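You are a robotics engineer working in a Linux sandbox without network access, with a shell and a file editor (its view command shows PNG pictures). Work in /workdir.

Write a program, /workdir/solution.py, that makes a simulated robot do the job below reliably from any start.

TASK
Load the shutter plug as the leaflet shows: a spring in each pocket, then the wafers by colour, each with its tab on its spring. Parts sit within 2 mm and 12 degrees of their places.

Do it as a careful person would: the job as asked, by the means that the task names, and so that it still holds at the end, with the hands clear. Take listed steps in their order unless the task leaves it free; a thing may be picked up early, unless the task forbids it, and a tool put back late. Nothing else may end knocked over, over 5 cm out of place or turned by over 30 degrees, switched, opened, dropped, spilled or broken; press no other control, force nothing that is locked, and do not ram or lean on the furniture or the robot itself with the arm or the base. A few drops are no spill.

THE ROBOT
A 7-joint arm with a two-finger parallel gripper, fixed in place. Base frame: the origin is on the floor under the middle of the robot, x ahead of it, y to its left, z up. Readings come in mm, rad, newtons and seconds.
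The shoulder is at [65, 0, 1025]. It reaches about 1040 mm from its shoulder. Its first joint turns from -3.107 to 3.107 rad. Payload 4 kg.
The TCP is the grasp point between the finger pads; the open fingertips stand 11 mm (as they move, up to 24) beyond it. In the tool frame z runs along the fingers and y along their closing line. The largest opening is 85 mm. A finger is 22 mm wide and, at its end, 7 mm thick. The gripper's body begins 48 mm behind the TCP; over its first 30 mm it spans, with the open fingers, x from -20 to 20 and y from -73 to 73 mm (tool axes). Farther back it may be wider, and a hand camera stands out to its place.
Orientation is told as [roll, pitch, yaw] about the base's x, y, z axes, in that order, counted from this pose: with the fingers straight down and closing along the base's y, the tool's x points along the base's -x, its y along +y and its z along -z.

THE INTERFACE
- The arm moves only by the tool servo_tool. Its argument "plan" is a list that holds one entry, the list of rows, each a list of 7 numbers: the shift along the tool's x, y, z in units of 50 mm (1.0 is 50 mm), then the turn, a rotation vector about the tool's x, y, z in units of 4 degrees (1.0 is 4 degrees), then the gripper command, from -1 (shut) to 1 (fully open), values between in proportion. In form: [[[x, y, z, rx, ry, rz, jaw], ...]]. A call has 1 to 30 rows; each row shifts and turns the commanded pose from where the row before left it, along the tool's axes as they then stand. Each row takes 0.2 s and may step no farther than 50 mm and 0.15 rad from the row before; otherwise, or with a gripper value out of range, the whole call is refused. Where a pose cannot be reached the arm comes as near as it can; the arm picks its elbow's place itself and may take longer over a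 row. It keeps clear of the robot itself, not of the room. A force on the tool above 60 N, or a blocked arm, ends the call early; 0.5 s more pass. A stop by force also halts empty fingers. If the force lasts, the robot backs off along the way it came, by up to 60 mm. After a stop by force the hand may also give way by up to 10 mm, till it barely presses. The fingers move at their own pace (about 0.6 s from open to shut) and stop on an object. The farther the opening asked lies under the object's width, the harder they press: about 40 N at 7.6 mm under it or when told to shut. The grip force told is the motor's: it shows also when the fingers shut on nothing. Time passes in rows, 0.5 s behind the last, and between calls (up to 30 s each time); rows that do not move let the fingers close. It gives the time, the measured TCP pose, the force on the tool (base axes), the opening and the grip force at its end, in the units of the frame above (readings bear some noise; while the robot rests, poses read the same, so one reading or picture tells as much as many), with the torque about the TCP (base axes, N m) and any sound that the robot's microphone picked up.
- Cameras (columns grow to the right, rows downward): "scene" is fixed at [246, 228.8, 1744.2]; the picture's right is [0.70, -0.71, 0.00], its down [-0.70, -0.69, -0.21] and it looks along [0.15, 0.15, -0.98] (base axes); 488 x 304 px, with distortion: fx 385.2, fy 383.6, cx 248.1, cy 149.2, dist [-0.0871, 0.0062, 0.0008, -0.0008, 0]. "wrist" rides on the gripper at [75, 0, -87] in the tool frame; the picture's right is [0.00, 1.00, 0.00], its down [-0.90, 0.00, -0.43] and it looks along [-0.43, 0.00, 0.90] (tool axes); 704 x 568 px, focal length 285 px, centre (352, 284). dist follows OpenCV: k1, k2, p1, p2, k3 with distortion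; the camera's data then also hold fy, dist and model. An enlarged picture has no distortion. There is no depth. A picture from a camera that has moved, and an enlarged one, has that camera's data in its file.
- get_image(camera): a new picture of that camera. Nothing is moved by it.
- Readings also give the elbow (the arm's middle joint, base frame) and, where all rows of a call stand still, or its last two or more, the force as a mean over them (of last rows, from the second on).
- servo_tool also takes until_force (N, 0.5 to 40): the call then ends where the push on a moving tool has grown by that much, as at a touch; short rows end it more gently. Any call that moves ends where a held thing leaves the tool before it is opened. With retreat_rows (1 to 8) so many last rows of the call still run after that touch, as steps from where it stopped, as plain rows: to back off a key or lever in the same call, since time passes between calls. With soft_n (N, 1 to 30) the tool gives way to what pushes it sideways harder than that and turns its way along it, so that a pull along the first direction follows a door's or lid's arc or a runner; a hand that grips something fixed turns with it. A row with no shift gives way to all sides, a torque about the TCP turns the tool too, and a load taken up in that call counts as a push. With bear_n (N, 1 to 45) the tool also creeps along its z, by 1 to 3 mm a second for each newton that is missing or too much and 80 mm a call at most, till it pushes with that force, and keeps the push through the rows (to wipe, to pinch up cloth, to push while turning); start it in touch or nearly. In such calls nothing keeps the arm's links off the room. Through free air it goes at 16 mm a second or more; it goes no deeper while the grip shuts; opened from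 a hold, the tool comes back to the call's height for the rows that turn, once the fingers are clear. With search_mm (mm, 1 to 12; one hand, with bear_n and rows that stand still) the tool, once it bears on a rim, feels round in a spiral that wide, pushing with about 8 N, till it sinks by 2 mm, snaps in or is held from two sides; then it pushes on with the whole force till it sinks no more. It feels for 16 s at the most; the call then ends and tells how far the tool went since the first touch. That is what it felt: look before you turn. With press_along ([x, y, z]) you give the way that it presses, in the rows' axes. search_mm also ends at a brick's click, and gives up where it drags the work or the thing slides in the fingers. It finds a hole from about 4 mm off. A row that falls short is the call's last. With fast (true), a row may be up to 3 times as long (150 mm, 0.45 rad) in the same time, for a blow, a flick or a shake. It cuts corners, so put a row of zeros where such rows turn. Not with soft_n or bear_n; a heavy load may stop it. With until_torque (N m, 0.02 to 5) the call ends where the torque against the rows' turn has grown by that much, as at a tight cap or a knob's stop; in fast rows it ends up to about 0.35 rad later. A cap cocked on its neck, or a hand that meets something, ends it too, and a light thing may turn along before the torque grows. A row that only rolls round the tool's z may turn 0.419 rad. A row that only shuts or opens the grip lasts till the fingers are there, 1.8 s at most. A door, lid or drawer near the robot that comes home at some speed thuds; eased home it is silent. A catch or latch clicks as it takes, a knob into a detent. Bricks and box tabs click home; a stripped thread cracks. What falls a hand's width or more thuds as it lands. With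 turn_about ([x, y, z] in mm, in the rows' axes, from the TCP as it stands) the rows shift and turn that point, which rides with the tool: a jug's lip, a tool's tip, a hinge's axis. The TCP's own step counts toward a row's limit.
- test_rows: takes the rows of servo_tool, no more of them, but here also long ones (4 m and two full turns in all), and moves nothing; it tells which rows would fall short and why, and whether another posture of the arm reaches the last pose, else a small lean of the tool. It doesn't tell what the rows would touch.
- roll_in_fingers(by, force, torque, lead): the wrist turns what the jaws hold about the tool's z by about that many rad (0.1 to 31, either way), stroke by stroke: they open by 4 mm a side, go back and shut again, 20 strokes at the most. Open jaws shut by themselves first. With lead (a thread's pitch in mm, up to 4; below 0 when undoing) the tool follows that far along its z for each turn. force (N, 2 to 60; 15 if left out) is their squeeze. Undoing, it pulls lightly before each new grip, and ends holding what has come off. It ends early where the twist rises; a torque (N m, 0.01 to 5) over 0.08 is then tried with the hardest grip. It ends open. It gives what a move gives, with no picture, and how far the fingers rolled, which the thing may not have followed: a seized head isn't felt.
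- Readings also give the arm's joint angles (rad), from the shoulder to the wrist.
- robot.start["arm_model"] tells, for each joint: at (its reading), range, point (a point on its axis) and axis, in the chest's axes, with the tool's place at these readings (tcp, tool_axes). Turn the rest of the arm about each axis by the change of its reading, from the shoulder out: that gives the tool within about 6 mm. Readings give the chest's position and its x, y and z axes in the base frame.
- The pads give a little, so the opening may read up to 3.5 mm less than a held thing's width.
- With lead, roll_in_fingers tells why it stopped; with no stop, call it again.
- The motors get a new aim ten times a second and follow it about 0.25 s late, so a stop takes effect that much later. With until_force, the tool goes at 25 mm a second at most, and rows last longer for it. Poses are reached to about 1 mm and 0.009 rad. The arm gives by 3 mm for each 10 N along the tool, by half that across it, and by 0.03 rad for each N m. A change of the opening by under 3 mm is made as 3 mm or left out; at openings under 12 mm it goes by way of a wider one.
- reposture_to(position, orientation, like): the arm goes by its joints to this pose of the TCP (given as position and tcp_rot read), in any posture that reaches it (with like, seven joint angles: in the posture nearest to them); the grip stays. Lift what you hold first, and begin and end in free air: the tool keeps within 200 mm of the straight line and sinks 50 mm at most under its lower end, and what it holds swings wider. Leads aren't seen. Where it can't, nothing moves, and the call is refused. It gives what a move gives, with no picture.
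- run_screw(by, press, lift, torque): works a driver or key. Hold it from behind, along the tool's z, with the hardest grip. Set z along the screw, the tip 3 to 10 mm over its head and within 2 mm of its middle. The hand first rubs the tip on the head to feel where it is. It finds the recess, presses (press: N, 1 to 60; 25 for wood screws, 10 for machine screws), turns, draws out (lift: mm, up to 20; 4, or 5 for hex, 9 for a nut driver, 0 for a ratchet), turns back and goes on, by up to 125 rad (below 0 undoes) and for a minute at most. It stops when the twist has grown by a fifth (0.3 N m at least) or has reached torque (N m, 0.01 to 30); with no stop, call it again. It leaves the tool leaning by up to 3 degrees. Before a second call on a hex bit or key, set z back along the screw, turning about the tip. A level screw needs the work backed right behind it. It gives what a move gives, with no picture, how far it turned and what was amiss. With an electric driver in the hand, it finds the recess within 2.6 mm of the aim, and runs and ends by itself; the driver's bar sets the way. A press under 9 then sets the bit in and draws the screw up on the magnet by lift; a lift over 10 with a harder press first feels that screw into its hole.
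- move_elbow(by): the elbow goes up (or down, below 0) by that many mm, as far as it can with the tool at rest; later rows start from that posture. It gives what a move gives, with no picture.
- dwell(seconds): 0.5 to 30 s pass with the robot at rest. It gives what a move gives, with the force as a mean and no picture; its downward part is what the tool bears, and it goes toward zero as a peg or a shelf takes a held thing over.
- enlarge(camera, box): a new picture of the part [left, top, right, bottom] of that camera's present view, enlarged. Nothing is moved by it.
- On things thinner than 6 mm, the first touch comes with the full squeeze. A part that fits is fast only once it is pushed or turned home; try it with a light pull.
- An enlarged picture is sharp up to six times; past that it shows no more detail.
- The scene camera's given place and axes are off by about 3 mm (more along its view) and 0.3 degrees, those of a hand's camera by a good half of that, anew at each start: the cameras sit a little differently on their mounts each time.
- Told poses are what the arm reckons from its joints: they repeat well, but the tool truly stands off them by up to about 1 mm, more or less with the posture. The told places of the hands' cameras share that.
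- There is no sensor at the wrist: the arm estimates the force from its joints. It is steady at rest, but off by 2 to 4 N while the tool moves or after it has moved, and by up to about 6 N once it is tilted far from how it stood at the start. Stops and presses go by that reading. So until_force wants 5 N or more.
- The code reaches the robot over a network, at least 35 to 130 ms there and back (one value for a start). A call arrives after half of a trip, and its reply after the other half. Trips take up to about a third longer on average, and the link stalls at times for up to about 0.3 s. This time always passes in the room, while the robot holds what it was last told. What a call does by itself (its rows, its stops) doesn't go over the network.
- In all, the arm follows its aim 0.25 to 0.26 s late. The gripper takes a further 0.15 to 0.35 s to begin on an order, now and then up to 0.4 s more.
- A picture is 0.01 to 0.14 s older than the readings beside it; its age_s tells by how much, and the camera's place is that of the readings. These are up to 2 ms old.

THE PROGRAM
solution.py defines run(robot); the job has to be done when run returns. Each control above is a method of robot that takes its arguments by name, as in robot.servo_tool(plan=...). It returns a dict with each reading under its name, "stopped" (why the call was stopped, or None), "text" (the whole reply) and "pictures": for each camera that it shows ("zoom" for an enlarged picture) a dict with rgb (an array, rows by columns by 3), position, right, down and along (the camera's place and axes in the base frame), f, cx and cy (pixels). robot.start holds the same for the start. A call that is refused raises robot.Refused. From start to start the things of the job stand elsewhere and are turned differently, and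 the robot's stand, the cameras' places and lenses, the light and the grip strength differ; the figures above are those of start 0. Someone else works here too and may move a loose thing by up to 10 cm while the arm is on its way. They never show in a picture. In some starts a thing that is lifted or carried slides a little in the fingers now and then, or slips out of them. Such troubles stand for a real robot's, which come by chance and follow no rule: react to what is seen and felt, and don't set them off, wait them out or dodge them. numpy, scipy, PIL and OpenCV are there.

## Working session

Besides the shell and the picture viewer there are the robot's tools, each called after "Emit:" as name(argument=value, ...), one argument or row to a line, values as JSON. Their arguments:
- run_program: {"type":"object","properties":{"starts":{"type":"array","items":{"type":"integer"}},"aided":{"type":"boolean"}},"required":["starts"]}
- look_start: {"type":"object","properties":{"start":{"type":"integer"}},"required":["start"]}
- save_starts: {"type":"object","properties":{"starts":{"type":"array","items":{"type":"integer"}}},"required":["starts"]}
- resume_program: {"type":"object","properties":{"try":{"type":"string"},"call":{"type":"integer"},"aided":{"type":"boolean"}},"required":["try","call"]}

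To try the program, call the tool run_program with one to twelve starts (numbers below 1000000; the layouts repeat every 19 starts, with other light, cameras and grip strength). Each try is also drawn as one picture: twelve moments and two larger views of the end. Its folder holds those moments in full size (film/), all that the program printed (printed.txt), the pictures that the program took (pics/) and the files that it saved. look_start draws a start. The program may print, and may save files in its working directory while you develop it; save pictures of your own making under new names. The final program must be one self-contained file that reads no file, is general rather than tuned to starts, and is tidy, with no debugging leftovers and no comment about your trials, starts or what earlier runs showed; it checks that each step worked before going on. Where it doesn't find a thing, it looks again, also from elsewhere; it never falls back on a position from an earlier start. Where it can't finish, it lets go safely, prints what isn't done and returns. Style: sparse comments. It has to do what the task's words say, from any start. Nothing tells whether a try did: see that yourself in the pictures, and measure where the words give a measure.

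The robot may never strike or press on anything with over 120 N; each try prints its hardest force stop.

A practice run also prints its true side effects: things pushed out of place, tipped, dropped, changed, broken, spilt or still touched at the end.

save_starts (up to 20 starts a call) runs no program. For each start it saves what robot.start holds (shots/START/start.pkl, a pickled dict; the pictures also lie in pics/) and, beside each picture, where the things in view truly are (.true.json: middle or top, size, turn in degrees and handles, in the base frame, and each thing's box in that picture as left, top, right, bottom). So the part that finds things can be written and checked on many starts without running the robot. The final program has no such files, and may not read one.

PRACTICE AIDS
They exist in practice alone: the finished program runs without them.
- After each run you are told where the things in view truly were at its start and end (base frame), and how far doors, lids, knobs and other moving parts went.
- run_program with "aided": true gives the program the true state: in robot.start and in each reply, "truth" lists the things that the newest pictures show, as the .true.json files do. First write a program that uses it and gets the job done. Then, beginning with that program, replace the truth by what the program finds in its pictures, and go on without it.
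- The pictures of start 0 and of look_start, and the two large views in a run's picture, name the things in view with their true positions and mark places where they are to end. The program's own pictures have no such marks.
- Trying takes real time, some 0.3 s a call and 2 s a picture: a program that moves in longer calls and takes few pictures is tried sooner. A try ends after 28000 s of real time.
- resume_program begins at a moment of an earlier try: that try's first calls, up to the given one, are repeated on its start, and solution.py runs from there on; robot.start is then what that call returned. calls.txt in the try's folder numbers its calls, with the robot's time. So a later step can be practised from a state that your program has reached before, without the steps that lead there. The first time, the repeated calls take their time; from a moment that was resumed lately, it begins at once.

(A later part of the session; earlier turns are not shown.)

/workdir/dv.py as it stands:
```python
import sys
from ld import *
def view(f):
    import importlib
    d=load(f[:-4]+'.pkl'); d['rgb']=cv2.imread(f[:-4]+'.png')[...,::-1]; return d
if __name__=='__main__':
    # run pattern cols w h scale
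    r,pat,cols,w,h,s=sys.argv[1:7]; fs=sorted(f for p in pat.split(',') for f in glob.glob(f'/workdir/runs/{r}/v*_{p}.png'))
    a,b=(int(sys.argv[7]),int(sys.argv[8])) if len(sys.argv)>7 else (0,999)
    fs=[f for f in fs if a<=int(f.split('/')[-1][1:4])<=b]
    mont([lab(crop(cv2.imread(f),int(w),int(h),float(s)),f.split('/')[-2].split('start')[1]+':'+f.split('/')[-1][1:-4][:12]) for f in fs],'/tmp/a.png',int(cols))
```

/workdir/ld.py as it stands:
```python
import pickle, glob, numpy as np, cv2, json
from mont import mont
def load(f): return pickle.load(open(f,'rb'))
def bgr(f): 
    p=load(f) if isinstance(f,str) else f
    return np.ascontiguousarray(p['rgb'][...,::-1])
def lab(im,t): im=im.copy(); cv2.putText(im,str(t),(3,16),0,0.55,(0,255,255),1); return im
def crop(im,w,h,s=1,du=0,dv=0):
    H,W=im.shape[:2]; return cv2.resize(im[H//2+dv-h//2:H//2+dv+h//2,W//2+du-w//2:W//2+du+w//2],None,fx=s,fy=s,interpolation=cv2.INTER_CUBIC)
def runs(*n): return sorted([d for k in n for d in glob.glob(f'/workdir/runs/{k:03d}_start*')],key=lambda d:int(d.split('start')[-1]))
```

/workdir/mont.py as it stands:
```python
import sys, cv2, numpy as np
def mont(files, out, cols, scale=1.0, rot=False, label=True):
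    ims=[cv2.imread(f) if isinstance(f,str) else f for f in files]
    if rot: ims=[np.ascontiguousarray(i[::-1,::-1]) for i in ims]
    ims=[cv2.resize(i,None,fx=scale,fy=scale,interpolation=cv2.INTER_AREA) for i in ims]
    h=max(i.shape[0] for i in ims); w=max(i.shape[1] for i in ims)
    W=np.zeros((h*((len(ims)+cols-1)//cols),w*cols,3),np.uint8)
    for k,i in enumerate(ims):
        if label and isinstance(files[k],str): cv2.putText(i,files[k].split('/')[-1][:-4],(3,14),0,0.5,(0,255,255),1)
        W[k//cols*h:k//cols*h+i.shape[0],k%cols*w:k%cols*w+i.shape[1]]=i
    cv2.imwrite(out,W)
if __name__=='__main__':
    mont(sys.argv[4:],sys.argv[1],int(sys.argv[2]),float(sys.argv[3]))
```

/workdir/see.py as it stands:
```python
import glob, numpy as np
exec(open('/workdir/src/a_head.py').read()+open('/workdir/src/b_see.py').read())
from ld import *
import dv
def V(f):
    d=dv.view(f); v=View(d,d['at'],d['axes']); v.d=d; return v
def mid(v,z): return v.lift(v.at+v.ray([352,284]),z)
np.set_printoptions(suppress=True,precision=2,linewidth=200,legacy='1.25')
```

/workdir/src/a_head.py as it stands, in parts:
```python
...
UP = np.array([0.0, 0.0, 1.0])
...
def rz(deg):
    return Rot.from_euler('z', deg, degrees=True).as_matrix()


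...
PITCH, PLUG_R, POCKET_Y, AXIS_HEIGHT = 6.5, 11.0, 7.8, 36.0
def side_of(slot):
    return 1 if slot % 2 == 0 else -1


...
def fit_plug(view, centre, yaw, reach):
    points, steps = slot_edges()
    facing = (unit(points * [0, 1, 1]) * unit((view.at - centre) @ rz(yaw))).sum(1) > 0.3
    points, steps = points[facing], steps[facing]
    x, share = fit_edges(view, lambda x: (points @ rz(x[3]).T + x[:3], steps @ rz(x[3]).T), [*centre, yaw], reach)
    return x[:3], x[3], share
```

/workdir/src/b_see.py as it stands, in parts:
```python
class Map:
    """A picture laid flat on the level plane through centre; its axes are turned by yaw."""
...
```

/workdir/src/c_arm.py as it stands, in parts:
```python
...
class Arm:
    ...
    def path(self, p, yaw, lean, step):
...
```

View /tmp/a.png

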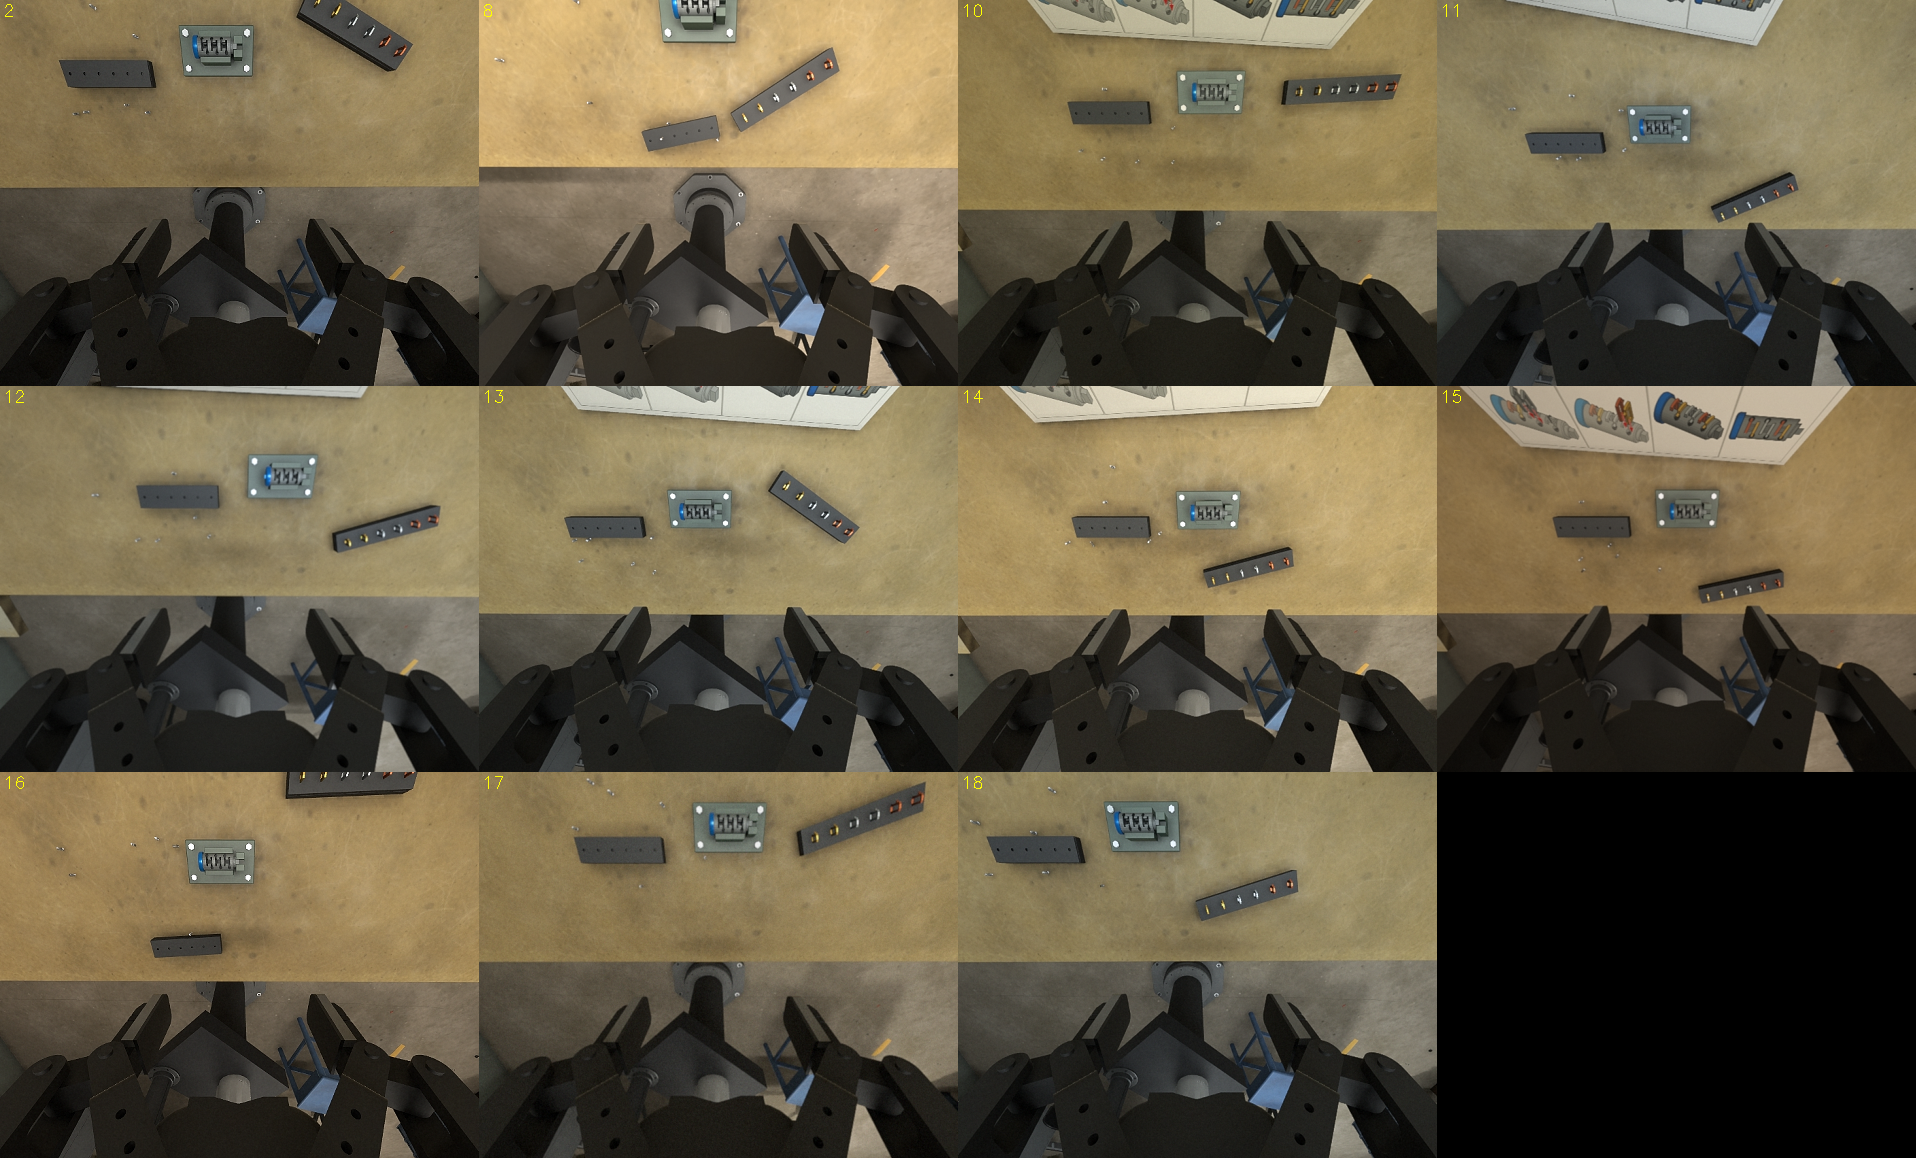

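```bash
cd /workdir; python3 - <<'E'
import sys; sys.path.insert(0,'/workdir')
from ld import *
d=runs(16)[1]
t=json.load(open(d+'/truth.json'))
for o in t: print(o['name'],o['centre'],o['yaw'],o['tilt'],o['foot_top_z'])
import os; print(os.listdir(d))
ims=[lab(crop(bgr(f),704,568,0.6),f[-7:]) for f in sorted(glob.glob(d+'/s?.pkl')+glob.glob(d+'/t[0-9][0-9].pkl'))]
mont(ims,'/tmp/a.png',4)
E
```

```text
wafer spring [271.0, 677.0, 746.0] 120.0 0 [740.0, 751.0]
copper wafer [621.0, 317.0, 763.0] -13.0 0 [752.0, 774.0]
brass wafer [512.0, 342.0, 763.0] -13.0 0 [752.0, 774.0]
steel wafer [567.0, 329.0, 763.0] -13.0 0 [752.0, 774.0]
steel wafer [539.0, 336.0, 763.0] -13.0 0 [752.0, 774.0]
copper wafer [594.0, 323.0, 763.0] -13.0 0 [752.0, 774.0]
wafer spring [419.0, 627.0, 746.0] 29.0 0 [740.0, 751.0]
brass wafer [485.0, 348.0, 763.0] -13.0 0 [752.0, 774.0]
spring holder [388.0, 405.0, 750.0] -34.0 0 [740.0, 759.0]
wafer holder [553.0, 331.0, 749.0] -13.0 0 [740.0, 759.0]
shutter plug [530.0, 495.0, 776.0] -45.0 0 [763.0, 789.0]
wafer spring [316.0, 547.0, 746.0] -65.0 0 [740.0, 751.0]
leaflet [622.0, 702.0, 873.0] -55.0 0 [740.0, 1005.0]
wafer spring [385.0, 432.0, 746.0] -179.0 0 [740.0, 751.0]
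['log.txt', 'film', 'scene.pkl', 't31.pkl', 'w0.pkl', 't11.pkl', 't21.pkl', 'calls.txt', 'solution.py', 'p45_0.pkl', 'p135_0.pkl', 's3.pkl', 's1.pkl', 'w4.pkl', 't10.pkl', 's0.pkl', 's2.pkl', 'w1.pkl', 'printed.txt', 't01.pkl', 't00.pkl', 'p45_1.pkl', 'w3.pkl', 'fing.pkl', 'pics', 'over.pkl', 't30.pkl', 't20.pkl', 'p135_1.pkl', 'w2.pkl', 'film.png', 'truth.json', 'w5.pkl']
```

View /tmp/a.png

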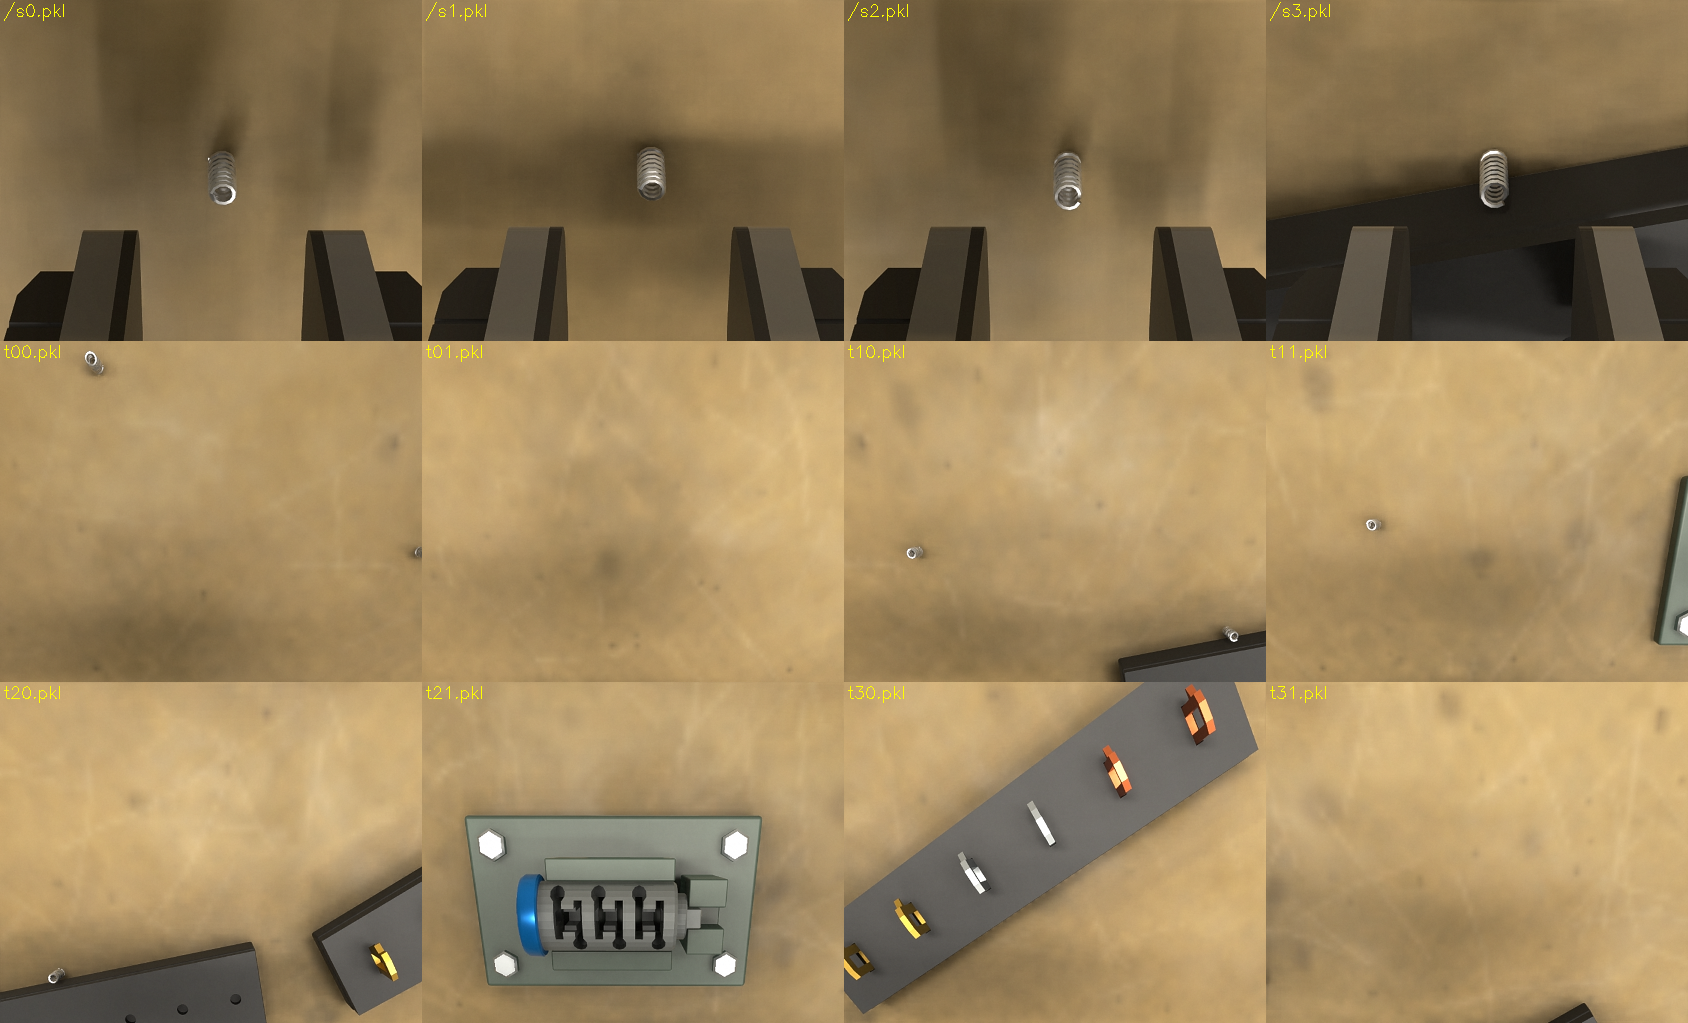

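```bash
cd /workdir; python3 - <<'E'
import sys; sys.path.insert(0,'/workdir')
from ld import *
for k in range(19):
    t=json.load(open(glob.glob(f'shots/{k}/pics/*scene*.true.json')[0]))
    t=t if isinstance(t,list) else t.get('things',t)
    print(k,[(o['centre'],o['yaw'],o.get('box')) for o in t if o['name']=='leaflet'])
ims=[lab(cv2.imread(glob.glob(f'shots/{k}/pics/*scene.png')[0]),k) for k in range(19)]
mont(ims,'/tmp/a.png',4)
E
```

```text
0 []
1 []
2 []
3 []
4 []
5 []
6 []
7 []
8 []
9 []
10 []
11 []
12 []
13 [([611.0, 517.0, 873.0], -48.0, [189, -12, 367, 123])]
14 []
15 []
16 [([543.0, 692.0, 873.0], -43.0, [42, 47, 235, 243])]
17 []
18 []
```

View /tmp/a.png

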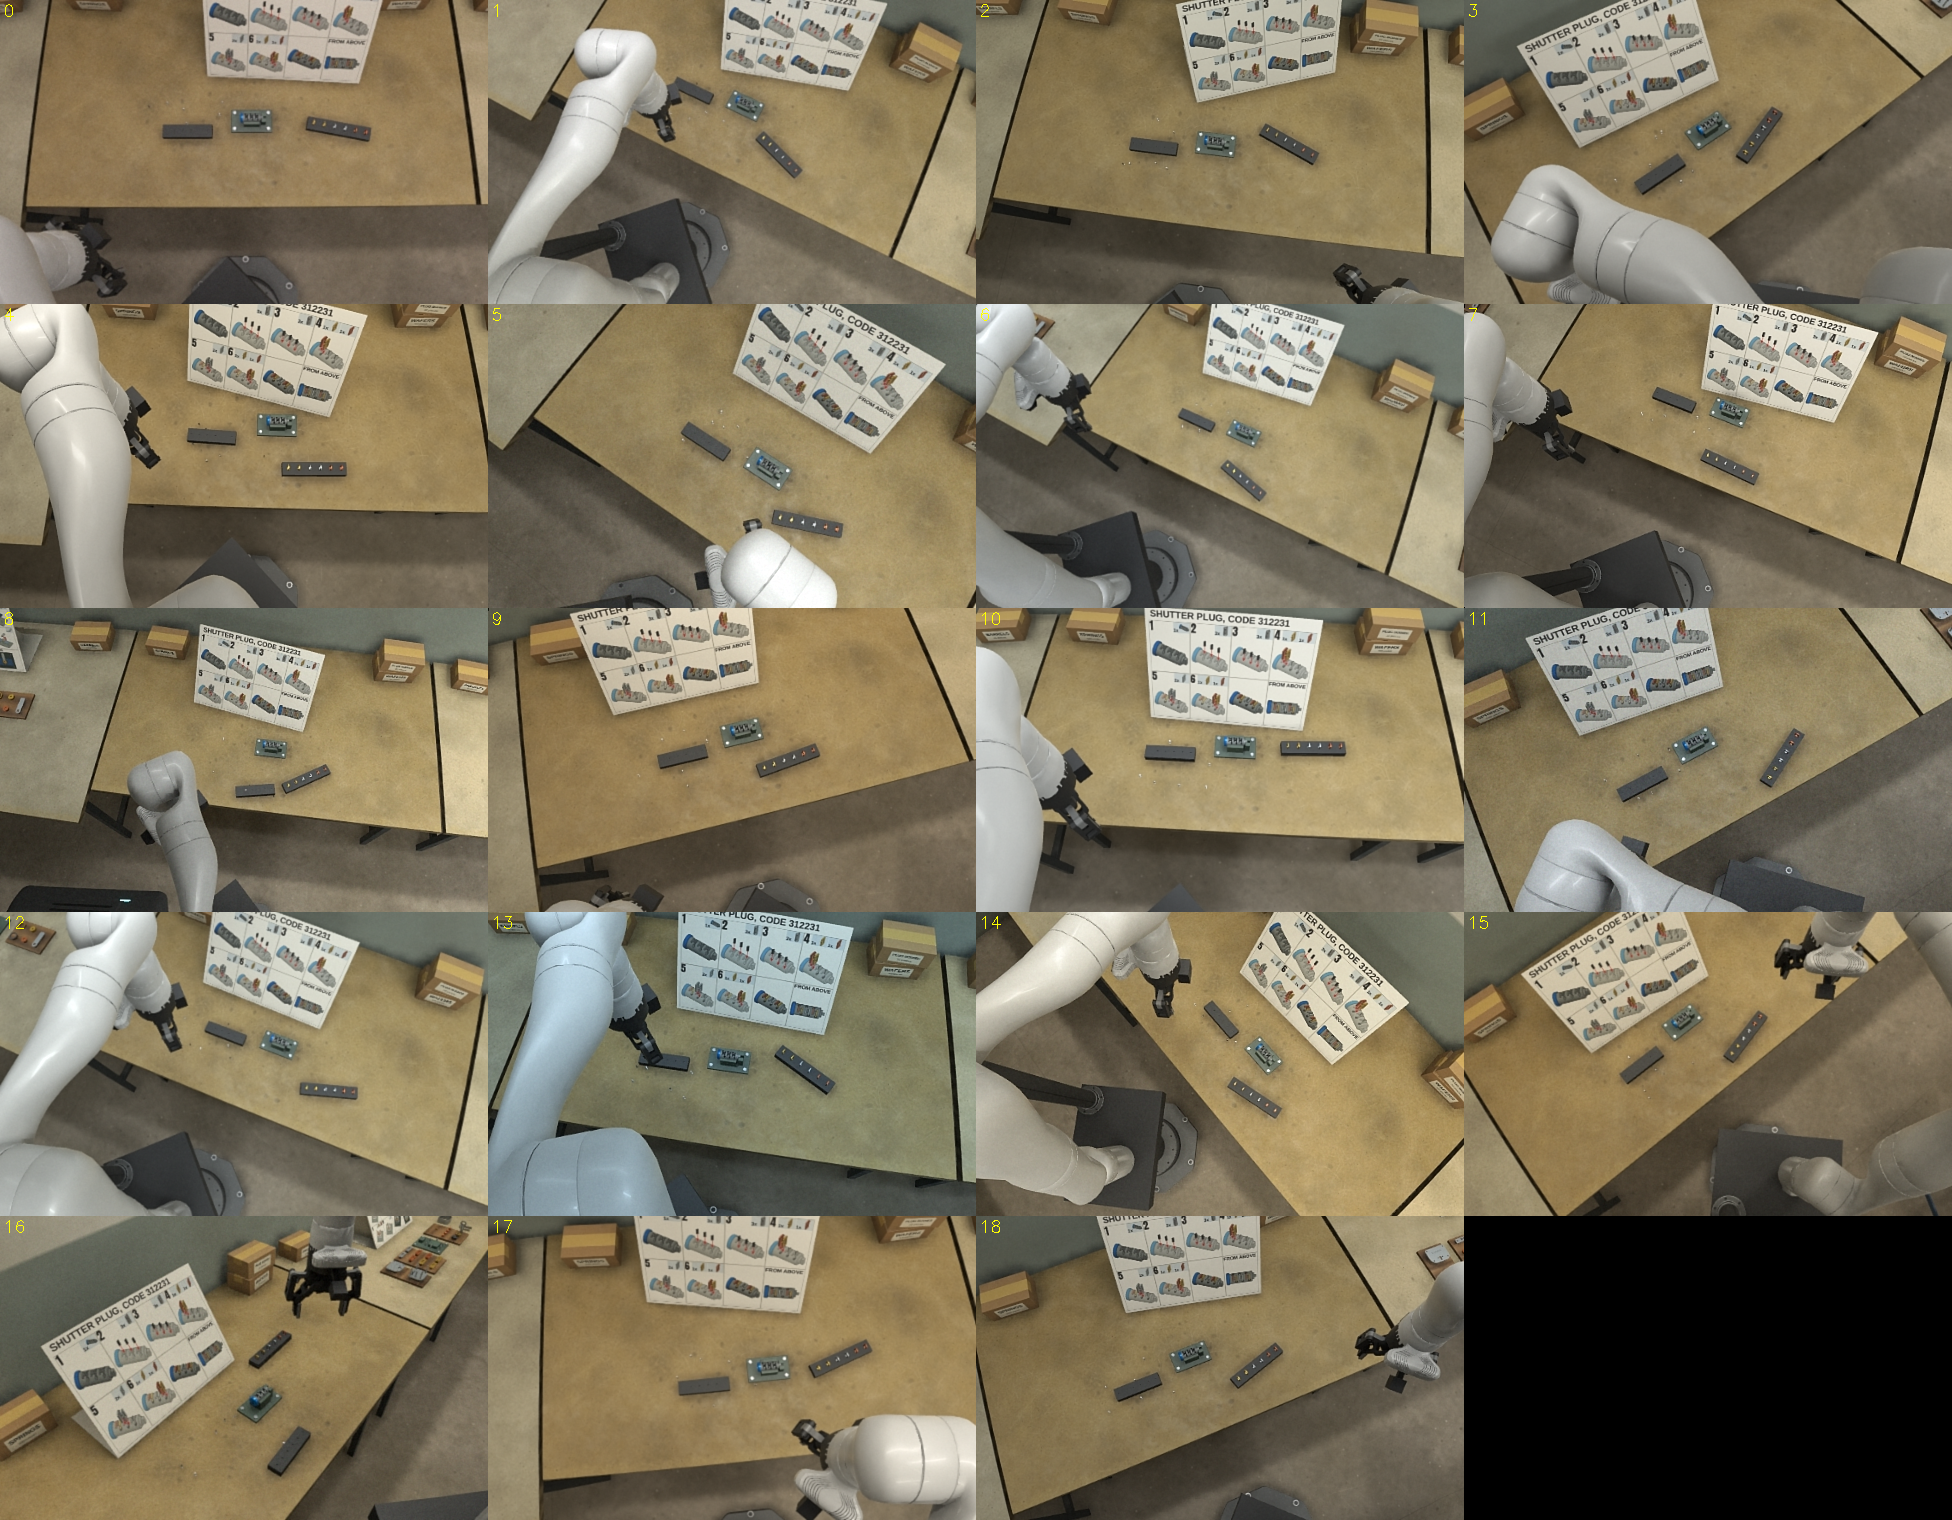

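```bash
cd /workdir; grep -n "fit\|plug" runs/019_start10/log.txt | head; cat > t7.py <<'E'
from see import *
c=np.array([495.22,388.33,776.91]); yaw=-44.9
def pocket_ring(view, top):
    flat = Map(view, top, 0, 3.4, 0.1)
    grey = np.median(Map(view, top, 0, 8, 0.5).grey)
    a = np.radians(np.arange(0, 360, 10))
    circle = np.array([np.sin(a), np.cos(a)]) / flat.res
    shifts = np.mgrid[-8:9, -8:9].reshape(2, -1, 1) + flat.mid[0]
    band = lambda r: map_coordinates(np.log(flat.grey + 12), shifts + r * circle[:, None], order=1)
    rise = np.percentile(band(1.8) - band(1.0), 25, axis=1)
    lev = np.percentile(band(1.8) - np.log(grey+12), 25, axis=1)
    k=rise.argmax()
    return rise[k], lev[k], lev.max()
ims=[]
for f in sorted(glob.glob('runs/019_start10/v*_check.png')):
    v=V(f)
    cc,yy,sh=fit_plug(v,c,yaw,20)
    print(f[-14:],cc,yy,sh); print(np.array([pocket_ring(v,cc+rz(yy)@[(s-2.5)*PITCH,side_of(s)*POCKET_Y,9.2]) for s in (0,2,4,1,3,5)]).T)
    ims.append(Map(v,cc+9.2*UP,yy,(22,13),0.07).rgb[::-1,:,::-1].astype(np.uint8))
mont(ims,'/tmp/a.png',3)
E
python3 t7.py
```

```text
4:plug [496.31 386.49 775.24] -44.81871696220855 1.0
5:      [v003_plug t=13.2]
6:fit (array([494.91, 388.83, 776.94]), -44.84637958890133, 0.9644808743169399)
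7:      [v004_plug t=14.8]
8:fit (array([494.92, 388.97, 777.01]), -44.72643979675533, 0.9043715846994536)
109:      [v045_plug t=271.8]
110:fit (array([495.22, 388.33, 776.91]), -44.81994257104169, 0.834920634920635)
v014_check.png [494.19 388.83 776.85] -44.76943175523514 0.8661202185792349
[[ 1.09  0.17  0.08  0.39  0.41  0.07]
 [ 0.43 -0.7  -0.64 -0.86 -0.86 -0.88]
 [ 0.44 -0.56 -0.6  -0.74 -0.8  -0.85]]
v020_check.png [494.59 388.88 776.86] -44.73966294633901 0.8579234972677595
[[ 1.03  1.19  0.1   0.4   0.38  0.03]
 [ 0.28  0.06 -0.61 -0.91 -0.85 -0.89]
 [ 0.43  0.26 -0.61 -0.74 -0.78 -0.86]]
v026_check.png [494.6  388.82 776.91] -44.77186136685801 0.8387978142076503
[[ 1.07  1.16  1.32  0.33  0.24  0.01]
 [ 0.08  0.05  0.25 -0.82 -0.91 -0.9 ]
 [ 0.4   0.22  0.31 -0.74 -0.84 -0.85]]
v032_check.png [494.63 388.96 776.94] -44.81910504922364 0.8278688524590164
[[ 1.05  1.07  1.17  0.92  0.26 -0.  ]
 [ 0.09  0.06 -0.2  -0.23 -0.9  -0.92]
 [ 0.37  0.18  0.35 -0.02 -0.82 -0.89]]
v038_check.png [495.   388.81 776.93] -44.70202814326787 0.8087431693989071
[[ 0.91  1.07  1.06  0.89  1.18 -0.  ]
 [ 0.32  0.12  0.14 -0.23 -0.2  -0.94]
 [ 0.48  0.24  0.31 -0.04  0.08 -0.9 ]]
v044_check.png [494.96 388.84 776.73] -44.71687798400488 0.7950819672131147
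[[ 1.03  1.07  1.09  0.89  1.09  1.21]
 [ 0.09 -0.05  0.34 -0.38 -0.23  0.01]
 [ 0.36  0.21  0.34  0.02  0.09  0.13]]
```

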